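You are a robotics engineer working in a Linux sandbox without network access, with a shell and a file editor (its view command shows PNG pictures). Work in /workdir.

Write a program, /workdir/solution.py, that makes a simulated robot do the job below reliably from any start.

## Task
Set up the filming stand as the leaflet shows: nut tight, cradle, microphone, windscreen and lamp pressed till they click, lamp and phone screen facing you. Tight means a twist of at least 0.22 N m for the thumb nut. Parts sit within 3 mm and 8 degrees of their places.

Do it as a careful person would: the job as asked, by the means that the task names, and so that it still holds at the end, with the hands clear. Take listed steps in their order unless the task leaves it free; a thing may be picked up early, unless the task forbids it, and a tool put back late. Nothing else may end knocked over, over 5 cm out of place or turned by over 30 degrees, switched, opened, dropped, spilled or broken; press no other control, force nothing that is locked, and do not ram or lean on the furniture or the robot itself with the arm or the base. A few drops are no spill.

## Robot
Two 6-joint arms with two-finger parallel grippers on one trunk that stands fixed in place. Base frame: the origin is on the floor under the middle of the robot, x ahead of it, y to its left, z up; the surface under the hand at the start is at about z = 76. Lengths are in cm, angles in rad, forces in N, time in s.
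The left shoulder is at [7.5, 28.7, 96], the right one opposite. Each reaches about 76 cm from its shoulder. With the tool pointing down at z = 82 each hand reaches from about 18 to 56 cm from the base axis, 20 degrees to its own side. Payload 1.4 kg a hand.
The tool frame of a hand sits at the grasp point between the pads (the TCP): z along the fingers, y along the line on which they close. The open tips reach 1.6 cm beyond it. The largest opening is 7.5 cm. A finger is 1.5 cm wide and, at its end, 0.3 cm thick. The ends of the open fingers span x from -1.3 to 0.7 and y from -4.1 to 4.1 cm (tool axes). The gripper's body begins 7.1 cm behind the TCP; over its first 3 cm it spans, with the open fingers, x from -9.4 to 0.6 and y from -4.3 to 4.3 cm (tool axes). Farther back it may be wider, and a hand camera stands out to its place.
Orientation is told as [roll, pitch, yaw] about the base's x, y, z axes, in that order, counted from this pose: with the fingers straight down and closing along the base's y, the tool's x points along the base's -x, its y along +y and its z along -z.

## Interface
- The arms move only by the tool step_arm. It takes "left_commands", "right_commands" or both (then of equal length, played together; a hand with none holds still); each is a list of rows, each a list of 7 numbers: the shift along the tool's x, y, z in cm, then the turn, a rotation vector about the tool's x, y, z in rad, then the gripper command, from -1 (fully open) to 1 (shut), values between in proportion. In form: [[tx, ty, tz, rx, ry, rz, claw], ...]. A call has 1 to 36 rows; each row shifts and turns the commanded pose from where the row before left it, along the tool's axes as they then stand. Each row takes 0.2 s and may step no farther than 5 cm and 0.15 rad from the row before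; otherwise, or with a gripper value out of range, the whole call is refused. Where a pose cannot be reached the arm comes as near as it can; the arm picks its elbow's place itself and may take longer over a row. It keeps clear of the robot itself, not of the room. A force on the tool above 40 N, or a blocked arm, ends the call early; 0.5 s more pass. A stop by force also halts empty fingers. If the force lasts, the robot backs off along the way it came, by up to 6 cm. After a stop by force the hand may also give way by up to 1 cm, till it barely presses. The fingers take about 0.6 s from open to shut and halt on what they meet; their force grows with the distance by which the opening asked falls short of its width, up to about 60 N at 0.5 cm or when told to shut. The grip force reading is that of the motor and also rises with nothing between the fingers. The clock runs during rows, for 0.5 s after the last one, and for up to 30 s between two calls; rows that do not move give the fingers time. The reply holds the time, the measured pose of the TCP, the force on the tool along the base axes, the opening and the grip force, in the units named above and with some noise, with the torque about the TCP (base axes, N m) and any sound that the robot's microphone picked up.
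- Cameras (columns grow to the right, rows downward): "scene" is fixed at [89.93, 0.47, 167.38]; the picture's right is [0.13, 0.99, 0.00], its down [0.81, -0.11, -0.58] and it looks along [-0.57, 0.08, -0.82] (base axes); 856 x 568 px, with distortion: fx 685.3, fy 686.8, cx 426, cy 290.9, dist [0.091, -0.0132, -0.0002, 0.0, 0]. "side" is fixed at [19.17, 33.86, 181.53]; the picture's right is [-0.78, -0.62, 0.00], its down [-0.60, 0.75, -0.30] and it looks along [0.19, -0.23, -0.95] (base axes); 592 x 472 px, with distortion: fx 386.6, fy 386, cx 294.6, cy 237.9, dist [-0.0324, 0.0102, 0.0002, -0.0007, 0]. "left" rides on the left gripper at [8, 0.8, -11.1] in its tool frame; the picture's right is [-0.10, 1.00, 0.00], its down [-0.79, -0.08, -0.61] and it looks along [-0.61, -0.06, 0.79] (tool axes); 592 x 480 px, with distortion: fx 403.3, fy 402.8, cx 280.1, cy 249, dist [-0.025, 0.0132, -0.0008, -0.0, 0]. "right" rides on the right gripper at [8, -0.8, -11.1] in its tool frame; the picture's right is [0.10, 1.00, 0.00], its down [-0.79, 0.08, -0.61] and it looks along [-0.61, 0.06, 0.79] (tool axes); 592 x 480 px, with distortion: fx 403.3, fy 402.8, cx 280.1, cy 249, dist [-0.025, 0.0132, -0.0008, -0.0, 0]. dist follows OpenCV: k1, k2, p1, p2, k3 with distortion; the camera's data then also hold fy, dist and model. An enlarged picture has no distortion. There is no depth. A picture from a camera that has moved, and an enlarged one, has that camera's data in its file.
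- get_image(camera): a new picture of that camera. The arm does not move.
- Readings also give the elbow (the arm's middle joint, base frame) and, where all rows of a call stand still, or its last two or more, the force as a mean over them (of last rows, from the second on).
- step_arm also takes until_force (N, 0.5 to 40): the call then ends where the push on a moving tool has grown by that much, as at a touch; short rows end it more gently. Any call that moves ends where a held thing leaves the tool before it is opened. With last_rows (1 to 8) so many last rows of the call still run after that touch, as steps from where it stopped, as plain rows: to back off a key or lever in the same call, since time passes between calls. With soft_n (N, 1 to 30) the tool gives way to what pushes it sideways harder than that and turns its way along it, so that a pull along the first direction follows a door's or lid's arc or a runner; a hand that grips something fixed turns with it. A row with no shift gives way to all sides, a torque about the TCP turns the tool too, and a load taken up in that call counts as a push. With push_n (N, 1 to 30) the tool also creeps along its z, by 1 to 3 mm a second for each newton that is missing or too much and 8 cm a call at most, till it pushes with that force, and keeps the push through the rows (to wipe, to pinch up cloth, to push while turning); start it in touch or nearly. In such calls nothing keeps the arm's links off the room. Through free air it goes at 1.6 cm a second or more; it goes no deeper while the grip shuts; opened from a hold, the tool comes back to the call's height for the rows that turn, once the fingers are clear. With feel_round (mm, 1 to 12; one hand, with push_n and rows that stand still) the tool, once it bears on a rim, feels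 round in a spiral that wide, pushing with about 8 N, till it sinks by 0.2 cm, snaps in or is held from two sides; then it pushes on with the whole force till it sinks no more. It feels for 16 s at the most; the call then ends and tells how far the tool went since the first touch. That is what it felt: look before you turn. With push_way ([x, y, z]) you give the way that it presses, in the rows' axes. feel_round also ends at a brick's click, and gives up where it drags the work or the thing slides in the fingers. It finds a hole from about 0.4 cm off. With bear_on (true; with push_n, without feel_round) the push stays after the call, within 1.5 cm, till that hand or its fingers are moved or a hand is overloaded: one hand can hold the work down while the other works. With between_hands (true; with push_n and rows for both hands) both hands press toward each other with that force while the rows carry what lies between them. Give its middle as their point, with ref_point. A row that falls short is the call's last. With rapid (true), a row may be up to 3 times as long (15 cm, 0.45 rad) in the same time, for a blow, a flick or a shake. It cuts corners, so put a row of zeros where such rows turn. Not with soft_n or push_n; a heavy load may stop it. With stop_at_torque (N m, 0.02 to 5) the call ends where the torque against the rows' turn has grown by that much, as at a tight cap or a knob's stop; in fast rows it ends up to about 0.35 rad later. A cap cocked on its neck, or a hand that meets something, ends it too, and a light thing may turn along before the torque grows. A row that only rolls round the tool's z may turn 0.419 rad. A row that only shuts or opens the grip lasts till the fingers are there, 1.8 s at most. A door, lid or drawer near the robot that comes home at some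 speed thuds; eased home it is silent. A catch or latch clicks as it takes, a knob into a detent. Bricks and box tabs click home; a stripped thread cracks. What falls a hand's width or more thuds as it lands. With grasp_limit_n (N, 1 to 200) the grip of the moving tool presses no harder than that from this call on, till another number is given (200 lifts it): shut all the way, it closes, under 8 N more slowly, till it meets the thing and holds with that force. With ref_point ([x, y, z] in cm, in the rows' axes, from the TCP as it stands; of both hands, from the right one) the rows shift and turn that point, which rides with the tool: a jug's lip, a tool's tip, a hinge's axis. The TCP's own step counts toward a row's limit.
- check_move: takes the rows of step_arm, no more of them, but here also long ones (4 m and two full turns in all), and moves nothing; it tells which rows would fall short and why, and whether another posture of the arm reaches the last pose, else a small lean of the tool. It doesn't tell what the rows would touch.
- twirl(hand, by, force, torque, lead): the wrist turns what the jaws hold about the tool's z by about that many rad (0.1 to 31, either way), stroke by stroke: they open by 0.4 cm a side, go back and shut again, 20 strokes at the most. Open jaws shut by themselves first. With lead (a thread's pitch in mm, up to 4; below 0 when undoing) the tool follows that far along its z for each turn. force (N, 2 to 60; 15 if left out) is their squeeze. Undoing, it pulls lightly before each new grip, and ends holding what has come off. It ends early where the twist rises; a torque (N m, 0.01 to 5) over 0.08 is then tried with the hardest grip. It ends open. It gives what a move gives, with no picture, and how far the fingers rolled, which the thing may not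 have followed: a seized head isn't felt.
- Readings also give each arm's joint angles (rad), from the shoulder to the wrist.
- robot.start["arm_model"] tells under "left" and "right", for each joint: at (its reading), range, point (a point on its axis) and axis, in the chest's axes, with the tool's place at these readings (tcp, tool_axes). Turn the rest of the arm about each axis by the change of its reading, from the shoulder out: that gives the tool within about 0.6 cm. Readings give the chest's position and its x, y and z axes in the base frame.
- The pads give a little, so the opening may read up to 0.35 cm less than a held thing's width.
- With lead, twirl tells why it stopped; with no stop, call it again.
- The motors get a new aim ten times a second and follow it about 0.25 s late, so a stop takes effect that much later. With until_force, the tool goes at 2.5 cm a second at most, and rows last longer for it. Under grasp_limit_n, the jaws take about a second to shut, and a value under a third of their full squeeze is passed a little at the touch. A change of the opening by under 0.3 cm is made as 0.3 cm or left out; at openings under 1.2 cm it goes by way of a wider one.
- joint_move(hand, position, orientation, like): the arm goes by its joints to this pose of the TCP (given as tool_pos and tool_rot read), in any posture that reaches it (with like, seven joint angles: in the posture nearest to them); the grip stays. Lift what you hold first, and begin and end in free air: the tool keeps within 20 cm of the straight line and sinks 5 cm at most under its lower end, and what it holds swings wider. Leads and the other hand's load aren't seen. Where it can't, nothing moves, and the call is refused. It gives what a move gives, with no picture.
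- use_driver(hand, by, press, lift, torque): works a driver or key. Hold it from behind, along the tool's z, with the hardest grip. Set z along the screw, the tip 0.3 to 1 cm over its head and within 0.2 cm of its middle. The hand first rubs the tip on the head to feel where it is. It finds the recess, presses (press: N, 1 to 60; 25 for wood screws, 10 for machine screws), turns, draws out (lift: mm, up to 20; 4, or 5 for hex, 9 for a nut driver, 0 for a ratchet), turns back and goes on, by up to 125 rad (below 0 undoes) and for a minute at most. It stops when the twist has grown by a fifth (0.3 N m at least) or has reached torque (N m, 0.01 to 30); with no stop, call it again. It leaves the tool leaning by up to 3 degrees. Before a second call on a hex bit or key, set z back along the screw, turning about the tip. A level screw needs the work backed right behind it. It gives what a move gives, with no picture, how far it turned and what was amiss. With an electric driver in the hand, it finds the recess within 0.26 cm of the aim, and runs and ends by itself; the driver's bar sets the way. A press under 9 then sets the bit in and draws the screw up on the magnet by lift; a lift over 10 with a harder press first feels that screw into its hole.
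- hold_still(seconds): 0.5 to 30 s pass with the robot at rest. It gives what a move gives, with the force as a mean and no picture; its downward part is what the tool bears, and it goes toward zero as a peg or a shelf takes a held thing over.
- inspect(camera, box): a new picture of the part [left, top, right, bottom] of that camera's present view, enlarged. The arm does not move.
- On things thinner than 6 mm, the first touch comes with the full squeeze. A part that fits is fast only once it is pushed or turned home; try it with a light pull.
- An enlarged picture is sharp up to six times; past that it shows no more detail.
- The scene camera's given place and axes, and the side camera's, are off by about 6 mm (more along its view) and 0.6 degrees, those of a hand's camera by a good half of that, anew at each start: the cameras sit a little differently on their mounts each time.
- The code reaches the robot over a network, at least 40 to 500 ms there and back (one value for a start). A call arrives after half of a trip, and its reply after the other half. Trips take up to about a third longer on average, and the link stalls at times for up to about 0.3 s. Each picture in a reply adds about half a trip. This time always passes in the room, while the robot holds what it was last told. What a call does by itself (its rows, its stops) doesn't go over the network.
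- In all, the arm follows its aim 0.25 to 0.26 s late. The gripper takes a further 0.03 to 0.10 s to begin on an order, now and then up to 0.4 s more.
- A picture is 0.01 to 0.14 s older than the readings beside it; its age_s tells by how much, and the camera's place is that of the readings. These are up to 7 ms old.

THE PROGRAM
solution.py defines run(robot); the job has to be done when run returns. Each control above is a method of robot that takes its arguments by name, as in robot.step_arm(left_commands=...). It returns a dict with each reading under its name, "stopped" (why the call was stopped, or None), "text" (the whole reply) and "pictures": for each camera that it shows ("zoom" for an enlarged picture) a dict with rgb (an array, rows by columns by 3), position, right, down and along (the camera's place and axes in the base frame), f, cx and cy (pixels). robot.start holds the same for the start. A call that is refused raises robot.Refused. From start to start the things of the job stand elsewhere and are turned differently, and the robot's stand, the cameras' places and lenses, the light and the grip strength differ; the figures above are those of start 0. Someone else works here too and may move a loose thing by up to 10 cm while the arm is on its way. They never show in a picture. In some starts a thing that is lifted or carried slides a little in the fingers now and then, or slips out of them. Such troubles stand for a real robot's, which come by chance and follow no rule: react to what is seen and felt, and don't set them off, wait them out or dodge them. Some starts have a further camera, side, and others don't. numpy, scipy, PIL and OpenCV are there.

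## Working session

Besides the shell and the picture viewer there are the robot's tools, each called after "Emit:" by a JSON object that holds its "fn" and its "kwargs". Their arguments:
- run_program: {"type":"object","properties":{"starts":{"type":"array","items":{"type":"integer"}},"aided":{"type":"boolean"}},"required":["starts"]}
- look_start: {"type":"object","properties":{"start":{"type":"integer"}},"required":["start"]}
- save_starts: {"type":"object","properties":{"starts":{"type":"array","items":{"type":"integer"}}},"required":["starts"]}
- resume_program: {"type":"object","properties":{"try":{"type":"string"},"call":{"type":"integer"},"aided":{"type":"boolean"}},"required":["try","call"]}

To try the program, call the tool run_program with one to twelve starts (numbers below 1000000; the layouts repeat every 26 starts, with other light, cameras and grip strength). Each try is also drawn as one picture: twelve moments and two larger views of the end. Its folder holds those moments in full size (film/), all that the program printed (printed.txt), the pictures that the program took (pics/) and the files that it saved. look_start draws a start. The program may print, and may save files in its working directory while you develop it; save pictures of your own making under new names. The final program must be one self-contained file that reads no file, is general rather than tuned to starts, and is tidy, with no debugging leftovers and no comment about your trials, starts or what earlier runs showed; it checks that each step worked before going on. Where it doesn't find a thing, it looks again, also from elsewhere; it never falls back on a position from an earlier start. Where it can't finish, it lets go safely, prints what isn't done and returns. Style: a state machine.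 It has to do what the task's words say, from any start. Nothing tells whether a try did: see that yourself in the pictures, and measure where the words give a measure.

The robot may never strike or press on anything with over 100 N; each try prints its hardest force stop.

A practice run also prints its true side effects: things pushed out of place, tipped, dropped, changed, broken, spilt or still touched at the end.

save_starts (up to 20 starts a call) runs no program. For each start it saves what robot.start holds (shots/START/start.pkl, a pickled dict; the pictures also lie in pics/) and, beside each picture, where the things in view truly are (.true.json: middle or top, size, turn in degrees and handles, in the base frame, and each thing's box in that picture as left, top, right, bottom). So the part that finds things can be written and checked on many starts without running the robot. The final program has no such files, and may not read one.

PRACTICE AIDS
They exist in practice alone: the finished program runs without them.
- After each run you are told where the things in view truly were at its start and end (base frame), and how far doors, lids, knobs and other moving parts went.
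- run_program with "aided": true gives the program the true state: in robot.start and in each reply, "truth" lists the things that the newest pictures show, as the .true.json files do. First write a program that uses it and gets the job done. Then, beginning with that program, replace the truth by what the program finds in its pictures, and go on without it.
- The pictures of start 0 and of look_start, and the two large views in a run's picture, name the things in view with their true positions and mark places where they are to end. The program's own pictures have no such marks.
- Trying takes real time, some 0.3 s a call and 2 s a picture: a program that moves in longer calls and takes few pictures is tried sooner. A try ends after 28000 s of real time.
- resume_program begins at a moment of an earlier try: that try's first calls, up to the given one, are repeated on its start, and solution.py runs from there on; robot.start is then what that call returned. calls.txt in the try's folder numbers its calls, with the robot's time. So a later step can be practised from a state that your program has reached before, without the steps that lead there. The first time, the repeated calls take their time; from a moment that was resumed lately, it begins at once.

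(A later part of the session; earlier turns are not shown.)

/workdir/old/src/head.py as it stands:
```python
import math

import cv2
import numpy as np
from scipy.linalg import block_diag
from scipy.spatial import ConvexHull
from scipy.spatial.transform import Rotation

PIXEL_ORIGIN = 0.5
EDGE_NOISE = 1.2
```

```bash
cd /workdir && cat src/plan.py src/grasp.py
```

```text
# ---------------------------------------------------------------- planning

Hold = namedtuple('Hold', 'arm grasp')
Move = namedtuple('Move', 'hold goal aloft onward')  # who holds the part, where it is to go, and the move after that
PLAY = 1.4  # how much wider than a part the fingers open
MAKESHIFT, NEVER = 5.0, 1000.0  # costs: of grasps that only serve to get a part out of a tight place; of what cannot be done


def backed(T, by):
    return T @ pose(-np.multiply.outer(by, Z))


def raised(T, by):
    return pose(np.multiply.outer(by, Z)) @ T


def clearance(bodies, obstacles, most):
    """The least gap, beyond their margins, between moving bodies and obstacles (each a shape, poses and a margin)."""
    gaps = np.full(len(bodies[0][1]), float(most))
    for other, place, spare in obstacles:
        back = inv(place)
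        for shape, poses, margin in bodies:
            gaps = np.minimum(gaps, other.gap(shape, back @ poses, most + margin + spare) - margin - spare)
    return gaps


def tight_cost(gap, least, ample):
    return NEVER if gap < least else 2 * max(1 - gap / ample, 0) ** 2


def reach_costs(holds, poses, rise):
    """How near its limits the arm comes with each hold (rows) at each pose of the part (columns)."""
    costs = np.zeros((len(holds), len(poses)), np.float32)
    for k, (arm, grasp) in enumerate(holds):
        tool = poses @ grasp.T
        q = arm.joints_for(np.array([tool, backed(tool, grasp.depth), raised(tool, rise)]))
        margin = (arm.chain.margin(q) + [[0], [0.04], [0.02]]).min(0)
        costs[k] = np.where((margin > 0.07 - 0.1 * grasp.slack) & (np.ptp(q, axis=0).max(-1) < 0.9), 0.25 / np.maximum(margin, 0.07), NEVER)
    return costs


def contact_cost(world, hold, thing, T, rise, play=PLAY):
    """How tight it is to hold a part at a pose, to raise it from there, and to come and go with open fingers."""
    (arm, grasp), obstacles = hold, world.obstacles([thing])
    poses = np.concatenate([backed(T @ grasp.T, grasp.depth * np.array([0, 0.5, 1])), raised(T @ grasp.T, rise * np.array([0.5, 1]))])
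    palm, *bodies = arm.placed(arm.joints_for(poses), np.minimum(grasp.width + play * np.array([1, 1, 1, 0, 0]), OPEN))
    return (tight_cost(clearance(bodies[:2], obstacles, 0.4).min(), 0.1 - grasp.slack, 0.4)
            + tight_cost(clearance([palm] + bodies[2:], obstacles, 1.2).min(), 0.05 - grasp.slack, 1.2))


def handover_cost(world, thing, giver, taker, T):
    """How tight it is for one hand to take a part from the other at a pose."""
    gaps = []
    for (arm, grasp), (other, grip) in ((giver, taker), (taker, giver)):
        poses = backed(T @ grasp.T, grasp.depth * np.array([0, 0.5, 1]))
        bodies = arm.placed(arm.joints_for(poses), min(grasp.width + PLAY, OPEN))
        gaps.append(clearance(bodies, other.obstacles(other.joints_for(T @ grip.T), grip.width), 2.0).min())
        if gaps[-1] < 0.3:
            return NEVER
        gaps.append(clearance(bodies + [(thing.shape, np.array([T] * 3), 0.0)], world.obstacles([thing]), 4.0).min() - 2)
        gaps.append(clearance(bodies[3:], [(thing.shape, T, 0.0)], 2.0).min())
    return tight_cost(min(gaps), 0.3, 2.0)


def crowding(holds):
    """For each pair of holds on a part in the air, how much the hands are in each other's way."""
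    balls = np.array([[0, 0, 0.8, 1.0], [-1.5, 0, -2.5, 2.4], [-4, 0, -8, 6.0], [8, 0, -12, 2.2], [-4.4, 0, -17, 5]])
    middles = apply(np.array([hold.grasp.T for hold in holds]), balls[:, :3])
    gaps = np.min([length(middles[:, None, a] - middles[None, :, b]) - balls[a, 3] - balls[b, 3]
                   for a, b in itertools.product(range(len(balls)), repeat=2)], 0)
    sides = np.array([hold.arm.sign for hold in holds])
    return np.where((gaps > 0.8) & (sides[:, None] != sides), 2 + 2 / np.maximum(gaps, 0.8), NEVER)


def usable_grasps(thing, arm):
    """The grasps of a part with which the hand itself keeps off it, each with the way that the fingers go in."""
    usable, part, depths = [], [(thing.shape, np.eye(4), 0.0)], np.arange(2.5, 8.1, 0.5)
    for grasp in GRASPS[thing.name]():
        poses = backed(grasp.T, np.array([0, 2.0]))
        fingers = [(f.shape, poses @ pose(Y * s * (grasp.width / 2 + 0.6)), 0.0) for f, s in zip(arm.fingers, (1, -1))]
        if clearance(fingers + [(arm.hand.shape, poses, 0.5)], part, 0.5).min() > 0.15:
            poses = backed(grasp.T, depths)
            gaps = clearance([(arm.fingers[0].shape, poses @ pose(Y * y), 0.0) for y in (0, -0.3)], part, 1.5)
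            usable.append(grasp._replace(depth=depths[np.argmax((gaps > 1.2) | (depths > 7.9))]))
    return usable


def bar_shadow(world):
    """Points of the board that the mounted bar stands over."""
    return apply(world.things['foot'].T @ STEPS[1].seat, world.things['bar'].shape.cloud)[:, :2]


def resting_places(world, thing):
    """Free places on the board at which a part can be set down."""
    if thing.name not in RESTS:
        return np.zeros((0, 4, 4))
    spots = world.board.T @ pose(np.mgrid[-11:9.1:4, -34:34.1:4, 0:1].reshape(3, -1).T)
    taken = np.vstack([apply(other.T, other.shape.cloud) for other in world.known() if other is not thing])
    free = cKDTree(taken[taken[:, 2] > world.board.position[2] + 0.5, :2]).query(spots[:, :2, 3])[0]
    free = np.minimum(free, cKDTree(bar_shadow(world)).query(spots[:, :2, 3])[0] - 2)
    on_foot = (np.abs(apply(inv(world.things['foot'].T), spots[:, :3, 3])[:, :2]) < [6, 10]).all(1)
    spots = spots[(free > thing.shape.half.max() + 2) & ~on_foot]
    spots = spots[np.argsort(np.abs(spots[:, 1, 3]))[:20]]
    return (spots[:, None] @ headings(thing, RESTS[thing.name])[::2] @ RESTS[thing.name]).reshape(-1, 4, 4)


def meeting_places(thing):
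    """Poses in the air before the robot at which a part can change hands."""
    middles = np.random.default_rng(0).uniform([30, -10, 92], [46, 10, 108], (600, 3))
    return pose(middles, Rotation.random(600, random_state=0).as_matrix()) @ pose(-thing.shape.middle)


class Route:
    """The cheapest chain of holds from where a part is to one of its seats.

    Reach is tabled for all holds at once; clearance is costly, so it is added only along the chain that is ahead."""

    def __init__(self, world, step, grasps, seats, shunned):
        self.world, self.thing, self.seats = world, world.things[step.part], seats
        self.lift, self.rise = step.lift, step.entry + 1.5
        holds = [Hold(arm, grasp) for arm in world.arms.values() for grasp in grasps]
        self.holder = world.holder(self.thing)
        if self.holder:
            held = inv(self.thing.value)
            like = min(grasps, key=lambda g: length(g.T[:3, 3] - held[:3, 3]) + angle_between(g.T, held) / 20)
            holds.append(Hold(self.holder, like._replace(T=held, slack=0.4)))
            first = np.r_[np.full(len(holds) - 1, NEVER), 0]
        else:
            first = reach_costs(holds, self.thing.T[None], self.lift)[:, 0]
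        kept = [k for k, hold in enumerate(holds) if first[k] < NEVER or hold.grasp.cost < MAKESHIFT]
        self.holds, self.first = [holds[k] for k in kept], first[kept]
        self.shunned, tried = shunned, [move.hold for move in shunned]
        self.own = np.array([grasp.cost + 1.5 * sum(arm is other and angle_between(grasp.T, like.T) < 20 for other, like in tried)
                             for arm, grasp in self.holds])
        self.last = reach_costs(self.holds, seats, self.rise)
        for k, (arm, grasp) in enumerate(self.holds):
            self.last[k] += NEVER * (grasp.cost >= MAKESHIFT and step.seat is not None)
            if step.fasten == 'press':
                self.last[k] += 0.1 * length((seats @ grasp.T @ [-4.4, 0, -24, 1] - seats[:, :, 3])[:, :2])
        self.passing, self.checked, self.chosen = None, set(), {}

    def table_passages(self):
        rests, meetings = resting_places(self.world, self.thing), meeting_places(self.thing)
        self.stations, self.crowding = np.concatenate([rests, meetings]), crowding(self.holds)
        self.aloft = np.arange(len(self.stations)) >= len(rests)
        self.through = np.c_[reach_costs(self.holds, rests, self.lift), reach_costs(self.holds, meetings, 0.0)]
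        for move in self.shunned:
            self.through += length(self.stations[:, :3, 3] - move.goal[:3, 3]) < 5
        on_board, in_air = ([(part + row).min(1, initial=NEVER) for row in part] for part in np.hsplit(self.through, [len(rests)]))
        self.passing = 4 + np.minimum(on_board, in_air + self.crowding)

    def check(self, table, index, cost):
        """Adds a test's result to a table's entry, once; tells whether it was there already."""
        if (id(table), index) in self.checked:
            return True
        self.checked.add((id(table), index))
        table[index] += cost()
        return False

    def passage(self, i, j):
        """Chooses where the part passes from one hold to the next; gives what that costs beyond the table's figure."""
        costs = lambda: self.through[i] + self.through[j] + self.aloft * self.crowding[i, j]
        best = NEVER
        for m in np.argsort(costs())[:8]:
            if costs()[m] < best - 0.5:
                extra = handover_cost(self.world, self.thing, self.holds[i], self.holds[j], self.stations[m]) if self.aloft[m] else 0
                for k in () if self.aloft[m] else (i, j):
                    self.check(self.through, (k, m), lambda: contact_cost(self.world, self.holds[k], self.thing, self.stations[m], self.lift))
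                if costs()[m] + extra < best:
                    best, self.chosen[i, j] = costs()[m] + extra, m
        return max(4 + best - self.passing[i, j], 0)

    def cheapest(self):
        """The cheapest chain by the tables as they stand, and its cost."""
        value = end = self.own + self.last.min(1)
        choices = []
        for _ in range(0 if self.passing is None else 2):
            onward = self.own[:, None] + self.passing + value
            choices.insert(0, np.where(end <= onward.min(1), -1, onward.argmin(1)))
            value = np.minimum(end, onward.min(1))
        chain = [int(np.argmin(self.first + value))]
        for choice in choices:
            if choice[chain[-1]] < 0:
                break
            chain.append(int(choice[chain[-1]]))
        return chain, (self.first + value).min()

    def solve(self):
        world, thing, holds = self.world, self.thing, self.holds
        while True:
            chain, cost = self.cheapest()
            a, z, pairs = chain[0], chain[-1], list(zip(chain, chain[1:]))
            seat = int(self.last[z].argmin())
            if self.passing is None and cost > 11:
                self.table_passages()
            elif cost >= NEVER:
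                return None
            elif (self.check(self.first, a, lambda: 0 if self.holder else contact_cost(world, holds[a], thing, thing.T, self.lift))
                  and self.check(self.last, (z, seat), lambda: contact_cost(world, holds[z], thing, self.seats[seat], self.rise, 0.8))
                  and all(self.check(self.passing, pair, lambda: self.passage(*pair)) for pair in pairs)):
                move = Move(holds[z], self.seats[seat], False, None)
                for i, j in pairs[::-1]:
                    move = Move(holds[i], self.stations[self.chosen[i, j]], self.aloft[self.chosen[i, j]], move)
                return move


def widest_stroke(world, nut):
    """The hold and the headings, clockwise, over which a hand can turn the nut the farthest."""
    angles, strokes = np.arange(210, -211, -5), []
    for arm, lean in itertools.product(world.arms.values(), (0, 12, 24, 34, 44, 54)):
        grasp = Grasp(low_pinch([0, 0, 0.4], 0, lean, 0.7), 3.46, 0.0, 5.0)
        tools = pose(nut.position) @ turn(Z, angles) @ grasp.T
        q = arm.joints_for(np.array([tools, raised(tools, -1.0), backed(tools, grasp.depth)]))
        good = (arm.chain.margin(q).min(0) > 0.12) & np.r_[False, np.abs(np.diff(q[0], axis=0)).max(1) < 0.3]
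        if good.any():
            good[good] = clearance(arm.placed(q[0, good], grasp.width + PLAY), world.obstacles([nut]), 0.3) > 0.1
        strokes += [(Hold(arm, grasp), angles[a:b]) for a, b in np.flatnonzero(np.diff(np.r_[0, good, 0])).reshape(-1, 2)]
    if not strokes:
        raise Setback('no hand can turn it')
    return max(strokes, key=lambda stroke: len(stroke[1]))


def free_way(world, arm, goal):
    """Joint angles to pass through on a free way to a goal, with what the hand holds."""
    held = [thing for thing in world.known() if thing.parent is arm.hand]
    other = world.other(arm)
    obstacles = world.obstacles(held) + other.obstacles(other.q, other.width)

    def gaps(q):
        bodies = arm.placed(q, arm.width)
        load = [(thing.shape, bodies[0][1] @ thing.value, 0.0) for thing in held]
        return np.minimum(clearance(bodies + load, obstacles, 2.3), clearance(load, bodies[3:5], 2.3) if load else 2.3)

    def free(a, b):
        q = np.linspace(a, b, 3 + int(arm.sweep(b - a) / 2.5))
        needed = np.minimum((allowed + 0.15 * arm.sweep(q[:, None] - ends)).min(1), ample)
        return all((gaps(q[k::3]) >= needed[k::3]).all() for k in (1, 0, 2))

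    def shortened(path):
        for share, side in ((1, 1), (0.5, 1), (0.5, -1), (0.25, 1), (0.25, -1)):
            for i in range(len(path) - 2, 0, -1):
                via = path[i] + share * (path[i + side] - path[i])
                if free(via, path[i - side]):
                    path[i:i + 1] = [via] * (share < 1)
        return path

    ends = np.array([arm.q, goal])
    allowed, ample = gaps(ends) - 0.25, 2.0
    if free(*ends):
        return [goal]
    rng, trees = np.random.default_rng(0), ([[ends[0]]], [[ends[1]]])
    for k in range(800):
        grown, opposite, ample = trees[k % 2], trees[1 - k % 2], np.clip(2.4 - k / 150, 0.7, 2.0)
        branch = grown[rng.integers(len(grown))]
        toward = branch[-1] + rng.uniform(0, 0.4) * rng.integers(2) * (opposite[0][0] - branch[-1])
        shift = rng.normal([-4, 0, 6], [6, 6, 5]) * rng.uniform(0.3, 1.3) * [1, 1, rng.random() > 0.25]
        via = arm.joints_for(pose(shift) @ arm.pose_at(toward)) + rng.integers(2) * rng.normal(0, 0.002 * min(k, 150), 6)
        via = np.clip(via, *(arm.chain.limits + [0.12, -0.12]).T)
        if arm.chain.margin(via) < 0.05 or not free(branch[-1], via):
            continue
        grown.append(branch + [via])
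        for rest in sorted(opposite, key=lambda b: arm.sweep(b[-1] - via))[:2]:
            if free(via, rest[-1]):
                return shortened((grown[-1] + rest[::-1])[::1 if k % 2 == 0 else -1])[1:]
    raise Setback(f'the {arm.side} arm has no free way')


# ---------------------------------------------------------------- the leaflet's steps, and how each part can be held

Grasp = namedtuple('Grasp', 'T width cost depth slack', defaults=[3.5, 0.0])  # T is the tool's pose in the part's frame
Step = namedtuple('Step', 'part on seat turns entry snug sway squeeze fasten weight lift', defaults=[None, 0.0, 1.2])
LYING = turn(Y, 90)
RESTS = dict(remote=pose(), nut=pose(), windscreen=pose(),
             cradle=pose([-1.58, 0, 0.795]) @ LYING, microphone=pose([-2.0, 0, 1.03]) @ LYING)
STEPS = [  # seat on the part that bears it; turns that look alike; heights at which it meets and binds; tilt allowed
    Step('remote', 'foot', pose(RING), 1, 0.4, 0.0, 6, squeeze=20),
    Step('bar', 'foot', pose(POST + 6.07 * Z), 1, 5.33, 0.0, 18, squeeze=60, weight=0.9),
    Step('nut', 'foot', pose(POST + 7.05 * Z), 24, 4.35, 1.05, 6, squeeze=20, fasten='tighten'),
    Step('cradle', 'bar', pose([0, -13.47, 1]), 2, 0.85, 0.58, 6, squeeze=45, fasten='press'),
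    Step('microphone', 'bar', pose([0, 10.5, 1]), 24, 0.85, 0.5, 6, squeeze=45, fasten='press'),
    Step('windscreen', 'microphone', pose(4.02 * Z), 24, 2.25, 0.9, 7, squeeze=12, fasten='press'),
    Step('phone', 'cradle', pose(0.42 * Z), 1, 2.74, 0.0, 6, squeeze=40, weight=1.5, lift=3.4),
    Step('lamp', 'foot', pose(POST + 9.25 * Z), 1, 2.15, 0.9, 6, squeeze=50, fasten='press', weight=1.5, lift=3.4)]
LEANS = (-30, -15, 0, 12, 24, 34, 44)


def pinch(point, heading, lean, roll=0.0, deep=1.0):
    """The tool's pose with a point between its pads, this deep from their tips."""
    return tool_pose(point, heading, lean, roll) @ pose([0.1 + 0.3 * max(deep - 0.6, 0), 0, deep - 1.66])


def low_pinch(point, heading, lean, deep=0.6, tilt=0.0, width=0.0):
    """A pinch above a point, with the lower fingertip down at its height; tilt leans the hand toward one finger."""
    T = pose(point) @ turn(Z, heading) @ turn(X, tilt) @ pinch((0, 0, 0), 0, lean, deep=deep)
    tips = np.vstack([(FINGER.reshape(-1, 3) + Y * (width / 2 + 0.6)) * [1, side, 1] for side in (1, -1)])
    rise = point[2] - apply(T, tips)[:, 2].min()
    return pose(-rise * T[:3, 2] / -T[2, 2] if tilt else rise * Z) @ T


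def lean_cost(lean):
    return (max(lean - 20, 0) / 35) ** 2 + (min(lean, 0) / 35) ** 2


def remote_grasps():
    for heading, lean, tilt in itertools.product(range(0, 360, 15), LEANS, (0, -10, 10)):
        way, slant = turn(Z, heading)[:2, 1], abs(heading % 180 - 90)
        across = (EGG - [0, 0.45]) @ way
        point, width = [*([0, 0.45] + way * (across.max() + across.min()) / 2), 0.2 if slant or tilt else 0.53], np.ptp(across)
        cost = lean_cost(lean) + 5 * bool(slant or tilt) + 2 * math.sin(math.radians(2 * slant)) + 0.2 * abs(tilt)
        yield Grasp(low_pinch(point, heading, lean, 0.45, tilt, width), width, cost)


def round_grasps(width, floor):
    for heading, lean in itertools.product(range(0, 360, 15), LEANS):
        yield Grasp(low_pinch([0, 0, floor], heading, lean, 0.7), width, lean_cost(lean))


def bar_grasps():
    for y, heading, lean in itertools.product((-5, -2.5, 0, 2.5), (90, -90), LEANS):
        yield Grasp(pinch([0, y, 0.5], heading, lean), 3.0, lean_cost(lean) + 0.1 * abs(y + 1))
    for y, heading, roll in itertools.product((-9, -6, -3.5, 3.5, 6), (-40, -20, 0, 20, 40), (90, -90)):
        yield Grasp(pinch([0, y, 0.5], heading, 90, roll, 1.2), 1.0, 0.5 + 0.1 * abs(y + 1))


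def cradle_grasps():
    lying = inv(RESTS['cradle'])
    for y, heading, lean in itertools.product((-3.7, -3.35, -1.9, 1.9, 3.35, 3.7), (90, -90), LEANS):
        yield Grasp(lying @ low_pinch([0, y, 0.25], heading, lean), 3.16, lean_cost(lean) + 0.03 * y * y + 2 * (abs(y) > 3.5))
    for y, heading, lean, tilt in itertools.product((-2.2, 2.2), (90, -90), (0, 24), (-16, 16)):
        yield Grasp(lying @ low_pinch([0, y, 0.2], heading, lean, tilt=tilt, width=3.5), 3.5, 6.0)
    for y, heading, lean in itertools.product((-2.6, 0, 2.6), (90, -90), range(-90, 91, 15)):
        yield Grasp(pinch([0, y, 1.9], heading, lean), 1.59, 0.4 * abs(y))


def microphone_grasps():
    lying = inv(RESTS['microphone'])
    for x, heading, lean in itertools.product((-0.6, 0.6, 1.4), (0, 180), (-40, *LEANS)):
        yield Grasp(lying @ low_pinch([x, 0, 0.22], heading, lean, 0.8), 2.06, 0.5 * lean_cost(lean) + 0.3 * abs(x))
    for x, heading, lean, tilt in itertools.product((-0.6, 1.0), (0, 180), (-20, 0, 24), (-18, 18)):
        yield Grasp(lying @ pose(1.03 * Z) @ turn(X, tilt) @ pose(-1.03 * Z) @ low_pinch([x, 0, 0.66], heading, lean, 0.5),
                    2.06, 3.0, slack=0.15)
    for heading, lean in itertools.product((-25, 25, 155, 205), (-20, 0, 24, 40)):
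        yield Grasp(lying @ low_pinch([0.3, 0, 0.22], heading, lean, 0.8), 2.9, 6.0)


def phone_grasps():
    points = [(y, z) for y in (-1.6, 1.6) for z in (3.0, 7.3, 10.3)] + [(0, 12.4)]
    for (y, z), heading, lean in itertools.product(points, (90, -90), range(-150, 181, 20)):
        yield Grasp(pinch([0, y, z], heading, lean, deep=1.5), 0.8, 0.1 * math.hypot(y, z - 7.3))
    for z, heading, lean in itertools.product((7.3, 10.0, 12.5), (0, 180), range(-30, 91, 20)):
        yield Grasp(pinch([0, 0, z], heading, lean), 7.2, 2.0 + 0.1 * abs(z - 7.3))


def lamp_grasps():
    for hour in (0, 1, 2, 3, 4, 5, 7, 8, 9, 10, 11):
        dial, cost = pose(11.35 * Z) @ turn(X, 30 * hour), 1.2 * abs(math.sin(hour * math.pi / 6))
        for heading, lean in itertools.product((90, -90), range(-60, 61, 15)):
            yield Grasp(dial @ pinch([0, 0, 6.8], heading, lean, deep=1.2), 2.02, cost + 0.3)
        for heading, roll in itertools.product((-30, -20, -10, 0, 10, 20, 30), (90, -90)):
            yield Grasp(dial @ pinch([0, 0, 6.75], heading, 90, roll, 0.6) @ pose(0.5 * X), 2.5, cost + 0.5)


GRASPS = dict(remote=remote_grasps, bar=bar_grasps, nut=lambda: round_grasps(3.46, 0.3), cradle=cradle_grasps,
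              microphone=microphone_grasps, windscreen=lambda: round_grasps(3.4, 0.6), phone=phone_grasps, lamp=lamp_grasps)
```

```bash
cd /workdir && cat src/head.py src/parts.py src/hand.py src/arm.py; cat t19.py
```

```text
"""Sets up the filming stand with two soft arms.

Every thing, camera and arm has a pose in one shared estimate (Belief), which is corrected by fitting the
things' edges to pictures (Fit). Arm drives a hand to a true pose against its joints' friction, Planner picks
grasps and ways, and Job is the state machine that works through the leaflet. Lengths are in cm.
"""
import contextlib
import functools
import itertools
import math
from collections import namedtuple

import cv2
import numpy as np
from scipy.spatial import ConvexHull, cKDTree
from scipy.spatial.transform import Rotation

HANDS = ('left', 'right')
X, Y, Z = np.eye(3)
TOOL_DOWN = np.diag([-1.0, 1.0, -1.0])


# ---------------------------------------------------------------- the kit (z is up from each part's base)

POST, RING = np.array([2.8, 0, 0]), np.array([-2.8, 0, 1.43])  # on the foot
UPRIGHT = turn(-Y, 90)  # stands a slab on its edge, its face toward -x
EGG = np.array([[1.65 * math.sin(a) * (1 - 0.22 * math.cos(a)), -2.5 * math.cos(a)] for a in np.arange(16) * math.pi / 8])


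def wedge(near, far, depth):
    return np.array([[depth, far], [-depth, near], [-depth, -near], [depth, -far]]) / 2


def board_shape():
    shape = Shape(1.0).loft(box((-17, 17), (-43, 43), (-0.9, 0)), METAL)
    for y in (7, -9):
        shape.loft(prism(rectangle(5.95, 0.95), [(0, 0), (0, 0.93), (0.1, 1.03)]), WOOD, pose([-12, y, 0]), base=METAL)
    for T, outline, hole in ((pose([-4, -22, 0]), rectangle(3.2, 4.4), rectangle(1.13, 1.13)),
                             (pose([-4, 18, 0]), rectangle(3.2, 3.2), circle(0.47))):
        shape.loft(prism(outline, [(0, 0), (0, 1.21)]), WOOD, T, base=METAL).mark(hole, 1.21, DARK, METAL, T)
    shape.loft(prism(rectangle(9.2, 2.8), [(0, 0), (0, 2.2)]), WOOD, pose([7.5, -32, 0]), base=METAL)
    shape.solid(box((-0.5, 0.5), (-0.5, 0.5), (1.18, 3.4)), pose([7, 30, 0]))
    return shape.loft(lathe([(2.17, 0), (2.17, 1.18)]), WOOD, pose([7, 30, 0]), base=METAL)


def foot_shape():
    T = pose(POST)
    shape = Shape().loft(prism(rectangle(12, 19, 1.82), rounded(0, 1.43, 0.16)), DARK)
    shape.loft(lathe([(1.99, 1.43), (1.99, 1.82), (1.29, 2.23)]), DARK, T, base=DARK)
    shape.loft(lathe([(1.29, 2.23), (1.29, 5.97), (1.19, 6.07)]), DARK, T, base=DARK)
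    shape.loft(prism(wedge(1.88, 1.15, 1.42), [(0, 6.07), (0, 6.76), (0.1, 7.03)]), METAL, T, base=DARK)
    shape.loft(lathe([(0.59, 7.03), (0.59, 9.0)]), METAL, T, base=METAL)
    shape.loft(prism(rectangle(0.545, 1.0), [(0, 9.2), (0, 11.25), (0.08, 11.4)]), METAL, T, base=METAL)
    rim = prism(EGG, [(-0.37, 0), (-0.37, 0.4), (-0.05, 0.4), (-0.05, 0), (0.3, 0)])
    for k in range(len(EGG)):
        shape.solid(rim[:4, [k - 1, k]].swapaxes(0, 1), pose(RING))
    return shape.loft(rim, [RED, RED, RED, DARK], pose(RING), solid=False, base=DARK)


def remote_shape():
    return Shape().loft(prism(EGG, [(0, 0), (0, 1.17)]), LIGHT).mark(circle(0.8) + [0, 0.71], 1.24, RED, LIGHT)


def bar_shape():
    outline = np.array([[1.5, -15.9], [1.5, 11.3], [0.8, 11.9], [-0.8, 11.9], [-1.5, 11.3], [-1.5, -15.9]])
    shape = Shape().loft(prism(outline, [(0, 0), (0, 1)]), METAL)
    shape.mark(wedge(2.01, 1.26, 1.48), 1, DARK, METAL).mark(rectangle(1.15, 1.15) + [0, -13.47], 1, DARK, METAL)
    for radius, inside, outside in ((1.06, RED, METAL), (0.55, METAL, RED), (0.435, DARK, METAL)):
        shape.mark(circle(radius) + [0, 10.5], 1.02, inside, outside)
    return shape


def nut_shape():
    return Shape().loft(lathe([(1.61, 0), (1.73, 0.12), (1.73, 1.4), (1.61, 1.52)]), RED).mark(circle(0.62), 1.52, DARK, METAL)


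def cradle_shape():
    shape = Shape().loft(prism(rectangle(1.59, 7.9), [(0, 0), (0, 3.16)]), DARK).mark(rectangle(0.92, 7.28), 3.16, DARK, METAL)
    return shape.loft(prism(rectangle(1.11, 1.11), [(0.07, -0.91), (0, -0.66), (0, 0)]), METAL)


def microphone_shape():
    body = lathe([(0.95, 0), (1.03, 0.08), (1.03, 3.02), (1.03, 3.33), (1.03, 3.94), (0.95, 4.02)])
    shape = Shape().loft(body, [DARK, DARK, RED, DARK, DARK]).loft(lathe([(0.29, -0.9), (0.36, -0.71), (0.36, 0)]), METAL)
    return shape.loft(lathe([(0.8, 4.02), (0.8, 5.78), (0.52, 6.22)]), METAL, base=DARK)


def windscreen_shape(squash=np.zeros(3)):
    """The foam, shrunk along a way by that vector's length."""
    rings = lathe([(1.5, 0), (1.7, 0.3), (1.7, 2.19), (1.55, 3.1), (1.09, 3.77), (0.05, 4.0)])
    return Shape().loft(rings - ((rings - 2 * Z) @ unit(squash))[..., None] * squash, RED)


def phone_shape():
    return Shape().loft(prism(rectangle(14.52, 7.0), [(-0.06, -0.26), (0, 0.38), (0.1, 0.38)]), [RED, DARK], pose(7.35 * Z) @ UPRIGHT)


def lamp_shape():
    T = pose(11.35 * Z) @ UPRIGHT
    outer = [(7.72, -0.96), (7.92, -0.88), (8.0, -0.68), (8.0, 0.39), (8.0, 0.65), (7.88, 0.94), (7.59, 1.06)]
    rings = lathe([(5.89, -0.96), *outer, *[(13.61 - r, z) for r, z in outer[::-1]]], 64)
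    shape = Shape(0.8).loft(rings, [DARK] * 4 + [LIGHT] * 7 + [DARK] * 3, T, solid=False, creases=False)
    for k in range(0, 64, 4):
        shape.solid(rings[[1, 3, 5, 7, 8, 10, 12, 14]][:, [k, (k + 4) % 64]].swapaxes(0, 1), T)
    return shape.loft(lathe([(1.18, 0), (1.18, 3.2)]), DARK)


# ---------------------------------------------------------------- the robot's own shapes

FINGER = np.array([  # sections from root to tip: pad and back on the camera's side, then back and pad on the far side
    [(0.70, 0.23, -5.20), (0.52, 2.62, -5.56), (-6.73, 1.20, -5.09), (-6.73, 0.34, -5.09)],
    [(0.70, 0.05, -1.50), (0.51, 0.76, -1.07), (-3.30, 0.50, -1.32), (-3.30, 0.10, -1.32)],
    [(0.59, 0.00, 0.35), (0.48, 0.51, 0.42), (-1.87, 0.30, 0.25), (-1.87, 0.01, 0.25)],
    [(0.43, 0.00, 1.66), (0.50, 0.27, 1.69), (-0.61, 0.20, 1.66), (-0.61, 0.01, 1.66)]])
FINGER_ROOT = np.array([[(0.8, 0.3, -7.0), (0.8, 3.0, -7.0), (-9.4, 2.4, -7.0), (-9.4, 0.3, -7.0)],
                        [(0.8, 0.3, -5.7), (0.8, 3.0, -5.7), (-9.4, 2.4, -5.7), (-9.4, 0.3, -5.7)], FINGER[0]])
OPEN = 7.5


def finger_shape(side):
    rings, root = (r[:, ::side] * [1, side, 1] for r in (FINGER, FINGER_ROOT))
    shape = Shape(0.45).loft(rings, METAL, solid=False, creases=False)
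    for k in range(len(rings) - 1):
        shape.solid(rings[k:k + 2])
    shape.grain = 1.0
    return shape.solid(root)


def palm_shape(camera):
    """Rail, motor and camera, in the tool's frame."""
    shape = Shape(1.0).solid(box((-9.2, 0.6), (-4.3, 4.3), (-9.0, -7.1))).solid(box((-10.0, -7.0), (-1.8, 1.8), (-12.0, -8.8)))
    shape.solid(rod((-4.4, 0, -8.8), (-4.4, 0, -21.0), 3.2))
    shape.solid(box((-1.1, 1.1), (-1.1, 1.1), (-2.3, -0.1)), camera)
    return shape.solid(rod((-2, 0, -11.8), apply(camera, -1.8 * Z), 0.6))


def trunk_shape():
    """The plate that bears the arms, and the mast on it."""
    return Shape(2.5).solid(box((-6, 17), (-42, 42), (78, 86))).solid(rod((0, 0, 86), (0, 0, 130), 4.5))


def link_shapes(chain):
    """Upper arm, forearm and wrist housing, where they lie in the arm model's posture."""
    _, shoulder, elbow, pitch = chain.points[:4]
    across, outward = chain.axes[1], unit(chain.points[4] - chain.wrist)
    fore = unit(pitch - elbow)
    upper = Shape(2.5).solid(rod(shoulder, elbow, 4.2))
    forearm = Shape(2.0).solid(rod(elbow + 5 * np.cross(fore, across), pitch, 3.8)).solid(rod(elbow - 4 * across, elbow + 4 * across, 5.5))
    housing = Shape(1.2).solid(rod(pitch - 3.8 * across, pitch + 3.8 * across, 3.5))
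    housing.solid(rod(chain.wrist + 3.3 * outward, chain.wrist + 9.5 * outward, 3.3))
    return upper, forearm, housing.solid(rod(pitch, chain.wrist + 5.5 * outward, 3.2))


# ---------------------------------------------------------------- moving the arms

class Setback(Exception):
    """A step went wrong in a way that another try may mend."""


class Arm:
    """One arm. Its joints are springs with friction, so each aim is led by the lag that its joint will show."""
    STIFFNESS = np.array([8000, 8000, 8000, 1000, 1000, 1000])  # N cm / rad

    def __init__(self, robot, belief, side):
        start = robot.start
        self.robot, self.belief, self.side, self.sign = robot, belief, side, 1 if side == 'left' else -1
        self.chain = Chain(start['arm_model'][side], np.array(start['chest position']))
        self.aim = self.read_pose(start)
        mount = inv(self.aim) @ camera_pose(start['pictures'][side])
        self.base = Frame(belief, 'base').loosen(0.1, 0.05, pose(self.chain.points[0]))
        self.flange = Flange(belief, self.base, self.chain, [0.7, 0.7, 0.7, 1.8, 1.8, 2.5])
        self.hand = Frame(belief, 'palm', self.flange, shape=palm_shape(mount), blur=0.3)
        self.camera = Frame(belief, side, self.hand, mount).loosen(0.25, 0.2)
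        self.fingers = [Frame(belief, 'finger', self.hand, shape=finger_shape(s), blur=0.03) for s in (1, -1)]
        self.links = [Frame(belief, 'link', self.base, shape=shape, blur=0.5) for shape in link_shapes(self.chain)]
        self.bodies = [self.hand, *self.fingers, *self.links]
        self.lens = Lens(start['pictures'][side], self.camera)
        self.lag = np.radians([[0, 0.28], [0.12, 0.58], [-0.35, 0.55], [0.15, 0.45], [0.05, 0.33], [0, 0.38]])  # sag, friction
        self.lag_doubt = np.tile(np.diag(np.radians([0.3, 0.15]) ** 2), (6, 1, 1))
        self.claw, self.load, self.clicked = -1.0, np.zeros(6), False
        self.weight, self.centre = 0.0, np.zeros(3)  # of what the hand bears
        self.read(start)

    @property
    def q(self):
        return self.flange.reading

    def read_pose(self, reply):
        return pose(reply[self.side + '_tool_pos'], Rotation.from_euler('xyz', reply[self.side + '_tool_rot']).as_matrix() @ TOOL_DOWN)

    def read(self, reply):
        """Takes in a reply's readings; the farther the arm went, the less its last sighting counts."""
        q = self.chain.inverse(self.read_pose(reply))
        moved = length(q - self.q)
        self.flange.reading, self.width = q, reply[self.side + '_grip_width']
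        self.force, self.torque = np.array(reply[self.side + '_wrist_force']), np.array(reply[self.side + '_ft_torque'])
        keep = math.exp(-moved / 0.6 - 0.03 * (moved > 0.001))
        self.hand.value = between(np.eye(4), self.hand.value, keep)
        self.hand.fade(keep)
        self.hand.loosen(0.1 * math.sqrt(1 - keep ** 2), 0.3 * math.sqrt(1 - keep ** 2))
        self.lag_doubt += np.diag([0.004, 0.001]) ** 2 * moved + np.diag([0.0003, 0.0001]) ** 2
        for finger, s in zip(self.fingers, (1, -1)):
            finger.value = pose(Y * s * self.width / 2)
        for link, T in zip(self.links, self.chain.links(q + self.flange.value)[1:]):
            link.value = T
        self.belief.refresh()

    def joints_for(self, T):
        """The readings at which the hand truly has this pose."""
        return self.chain.inverse(inv(self.base.T) @ T @ inv(self.hand.value)) - self.flange.value

    def pose_at(self, q):
        return self.base.T @ self.chain.forward(q + self.flange.value) @ self.hand.value

    def placed(self, q, width):
        """Palm, fingers and links for a stack of readings: each a shape, its poses and the margin that it needs."""
        hand, links = self.pose_at(q), self.base.T @ self.chain.links(q + self.flange.value)
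        fingers = [(f.shape, hand @ pose(np.multiply.outer(s * width / 2, Y)), 0.0) for f, s in zip(self.fingers, (1, -1))]
        return [(self.hand.shape, hand, 0.5), *fingers, *[(link.shape, links[:, k + 1], 0.8) for k, link in enumerate(self.links)]]

    def obstacles(self, q, width):
        return [(shape, poses[0], margin + 0.5) for shape, poses, margin in self.placed(q[None], width)]

    @staticmethod
    def sweep(change):
        """About how far the hand's parts move for a change of the joints."""
        return length(change * [50, 50, 45, 25, 22, 13])

    def send(self, aims, **options):
        """Plays these commanded poses."""
        for first in range(0, len(aims), 36):
            chunk = aims[first:first + 36]
            steps = inv(np.array([self.aim, *chunk[:-1]])) @ chunk
            rows = np.c_[steps[:, :3, 3], rotvec(steps[:, :3, :3]), np.full(len(steps), self.claw)]
            reply = self.robot.step_arm(**{self.side + '_commands': rows.tolist()}, **options)
            self.read(reply)
            self.aim = chunk[-1]
            self.clicked |= any(sound in str(reply.get('heard')) for sound in ('snap', 'click'))
            if reply['stopped'] or 'out of reach' in reply['text']:
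                self.anchor(reply)
                raise Setback(reply['stopped'] or f'the {self.side} hand fell short')

    def anchor(self, reply):
        """After a call that was cut short, makes the place where the arm stands its commanded pose."""
        self.aim, self.load = self.read_pose(reply), np.zeros(6)
        if not reply['stopped']:
            with contextlib.suppress(self.robot.Refused):
                self.read(self.robot.joint_move(hand=self.side, position=reply[self.side + '_tool_pos'],
                                                orientation=reply[self.side + '_tool_rot'], like=reply[self.side + '_joint angles']))

    def droop(self, q):
        """How far the joints give for each newton that the hand bears."""
        wrench = np.concatenate(np.broadcast_arrays(Z, np.cross(apply(self.chain.forward(q), self.centre), Z)), -1)
        return (wrench[..., None, :] @ self.chain.twists(q))[..., 0, :] / self.STIFFNESS

    def take_weight(self, weight, centre):
        """Winds the joints up for a weight at a point, or unwinds them, so that the hand stays where it is."""
        change, self.centre = weight - self.weight, apply(inv(self.hand.T), centre)
        given = change * self.droop(self.q)
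        if abs(change) > 0.6:
            self.follow([self.q] * 3, np.outer([1 / 3, 2 / 3, 1], given))
            self.load = np.zeros(6)
        self.weight = weight
        self.belief.covariance[self.flange.slot, self.flange.slot] += np.diag(0.3 * given) ** 2
        self.lag_doubt[:, 0, 0] += (0.2 * given) ** 2

    def follow(self, path, load=None):
        """Follows a path of readings; load is how far the joints are to be wound up against a contact."""
        (sag, friction), droops = self.lag.T, self.weight * self.droop(np.array([self.q, *path]))
        before, anchor, last = self.q, self.q, self.chain.inverse(self.aim)
        lead, commands = np.clip(last - self.q - sag - droops[0] - self.load, -friction - 0.004, friction + 0.004), []
        for target, droop, wound in zip(path, droops[1:], np.broadcast_to(0 if load is None else load, np.shape(path))):
            way = np.sign(target - anchor) * (np.abs(target - anchor) > 0.0006)
            least = np.where(np.abs(target - before) < 0.006, np.maximum(friction, way * lead), friction)
            lead, anchor = np.where(way, way * least, lead), np.where(way, target, anchor)
            command = target + sag + droop + lead + wound
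            command = np.clip(command, self.chain.limits[:, 0] + 0.01, self.chain.limits[:, 1] - 0.01)
            A, B = self.chain.forward(np.array([last, command]))
            pieces = 1 + int(max(length(A[:3, 3] - B[:3, 3]) / 4.5, angle_between(A, B) / 7.8))
            commands.extend(np.linspace(last, command, pieces + 1)[1:])
            last = command
        unloaded, self.load = load is None and not self.load.any(), wound
        self.send(self.chain.forward(np.array(commands + [last])))
        if unloaded:
            for j in np.flatnonzero((np.abs(anchor - before) > 0.008) & (lead * (anchor - before) > 0)):
                row = np.array([1, np.sign(lead[j])])
                gain = self.lag_doubt[j] @ row / (row @ self.lag_doubt[j] @ row + 0.002 ** 2)
                self.lag[j] += gain * np.clip(last[j] - self.q[j] - droop[j] - row @ self.lag[j], -0.02, 0.02)
                self.lag_doubt[j] -= np.outer(gain, row @ self.lag_doubt[j])
            self.lag[:, 1] = np.clip(self.lag[:, 1], 0.002, 0.025)

    def travel(self, vias):
        """Goes through these joint angles, easing in and out at each."""
        path = [self.q]
        for via in vias:
            rows = 3 + int(max(self.sweep(via - path[-1]) / 3.2, np.abs(via - path[-1]).max() / 0.085))
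            path.extend(path[-1] + np.outer(1 - np.cos(np.linspace(0, math.pi, rows + 1)[1:]), via - path[-1]) / 2)
        self.follow(np.array(path[1:]))

    def winding(self, force, point, torque=(0, 0, 0)):
        """How far the joints have to be wound up to put this force on a point, and this torque (N cm)."""
        return self.flange.twists().T @ np.r_[force, np.cross(point, force) + torque] / self.STIFFNESS

    def line(self, T, pace=1.0):
        """The readings on a straight way of the hand, with at most this many cm to a row."""
        rows = 1 + int(max(length(T[:3, 3] - self.hand.position), angle_between(T, self.hand.T) / 4) / pace)
        return self.joints_for(between(self.hand.T, T, np.arange(1, rows + 1) / rows))

    def settle(self, T, point=None, within=(0.08, 0.08, 0.2), degrees=1.2, tries=4):
        """Nudges the hand to a pose, till a point that rides with it (by default the TCP) is this near its place.

        A joint never stops just where it should, so each nudge uses only those joints that are worth that scatter."""
        local = np.zeros(3) if point is None else apply(inv(self.hand.T), point)
        scale = 1 / np.r_[np.broadcast_to(within, 3), np.radians([degrees] * 3)]
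        for left in range(tries, -1, -1):
            here = apply(self.hand.T, local)
            error = scale * np.r_[apply(T, local) - here, rotvec(T[:3, :3] @ self.hand.T[:3, :3].T)]
            if length(error) < 1 or not left:
                return length(error) < 1
            if length(error / scale * [1, 1, 1, 10, 10, 10]) > 0.6:
                self.follow(self.line(T, 0.7))
                continue
            effects = scale[:, None] * (adjoint(pose(-here)) @ self.flange.twists())
            choices = []
            for joints in itertools.product((0, 1), repeat=6):
                A = effects * joints
                step = np.linalg.solve(A.T @ A + 2000 * np.eye(6), A.T @ error)
                choices.append((length(error - A @ step) ** 2 + 2000 * step @ step + (A * A).sum() * 0.002 ** 2, step))
            self.follow([self.q + min(choices[1:], key=lambda choice: choice[0])[1]])

    def grip(self, width, force=None):
        self.claw = float(np.clip(1 - 2 * width / OPEN, -1, 1))
        self.send(np.array([self.aim] * (3 if force else 2)), **({'grasp_limit_n': force} if force else {}))
exec(open('off.py').read())
for s in map(int,sys.argv[1:]):
    r=Replay(f'shots/{s}',s); job=Job(r); W=job.world; W.job=job; pictures=r.start['pictures']; P=true_poses(s)
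    W.take=lambda name,*a: View(pictures[name], W.lenses[name].camera)
    W.find_board([W.take(name) for name in W.fixed + list(HANDS)]); CFG['overlays']=False; dump=lambda *a:0; out=lambda *a:0; t0=time.time()
    F=W.find([W.things[n] for n in LOOSE])
    print(s,{n[:3]:(round(float(F[W.things[n]][0][0]),2),round(float(length(apply(inv(W.board.T)@W.things[n].T,W.things[n].shape.middle)-apply(inv(P['board'])@P[n],W.things[n].shape.middle))),1),int(np.degrees(np.arccos(min(1,abs(W.things[n].T[2,2]) if n!='cradle' else abs(W.things[n].T[2,0])))))) for n in LOOSE},'%.0fs'%(time.time()-t0),flush=True)
for a in W.arms.values(): print([round(float(a.chain.margin(a.joints_for(tool_pose([x,y*a.sign,z],h*a.sign,l)))),2) for x,y,z,h,l in LOOKOUTS])
```

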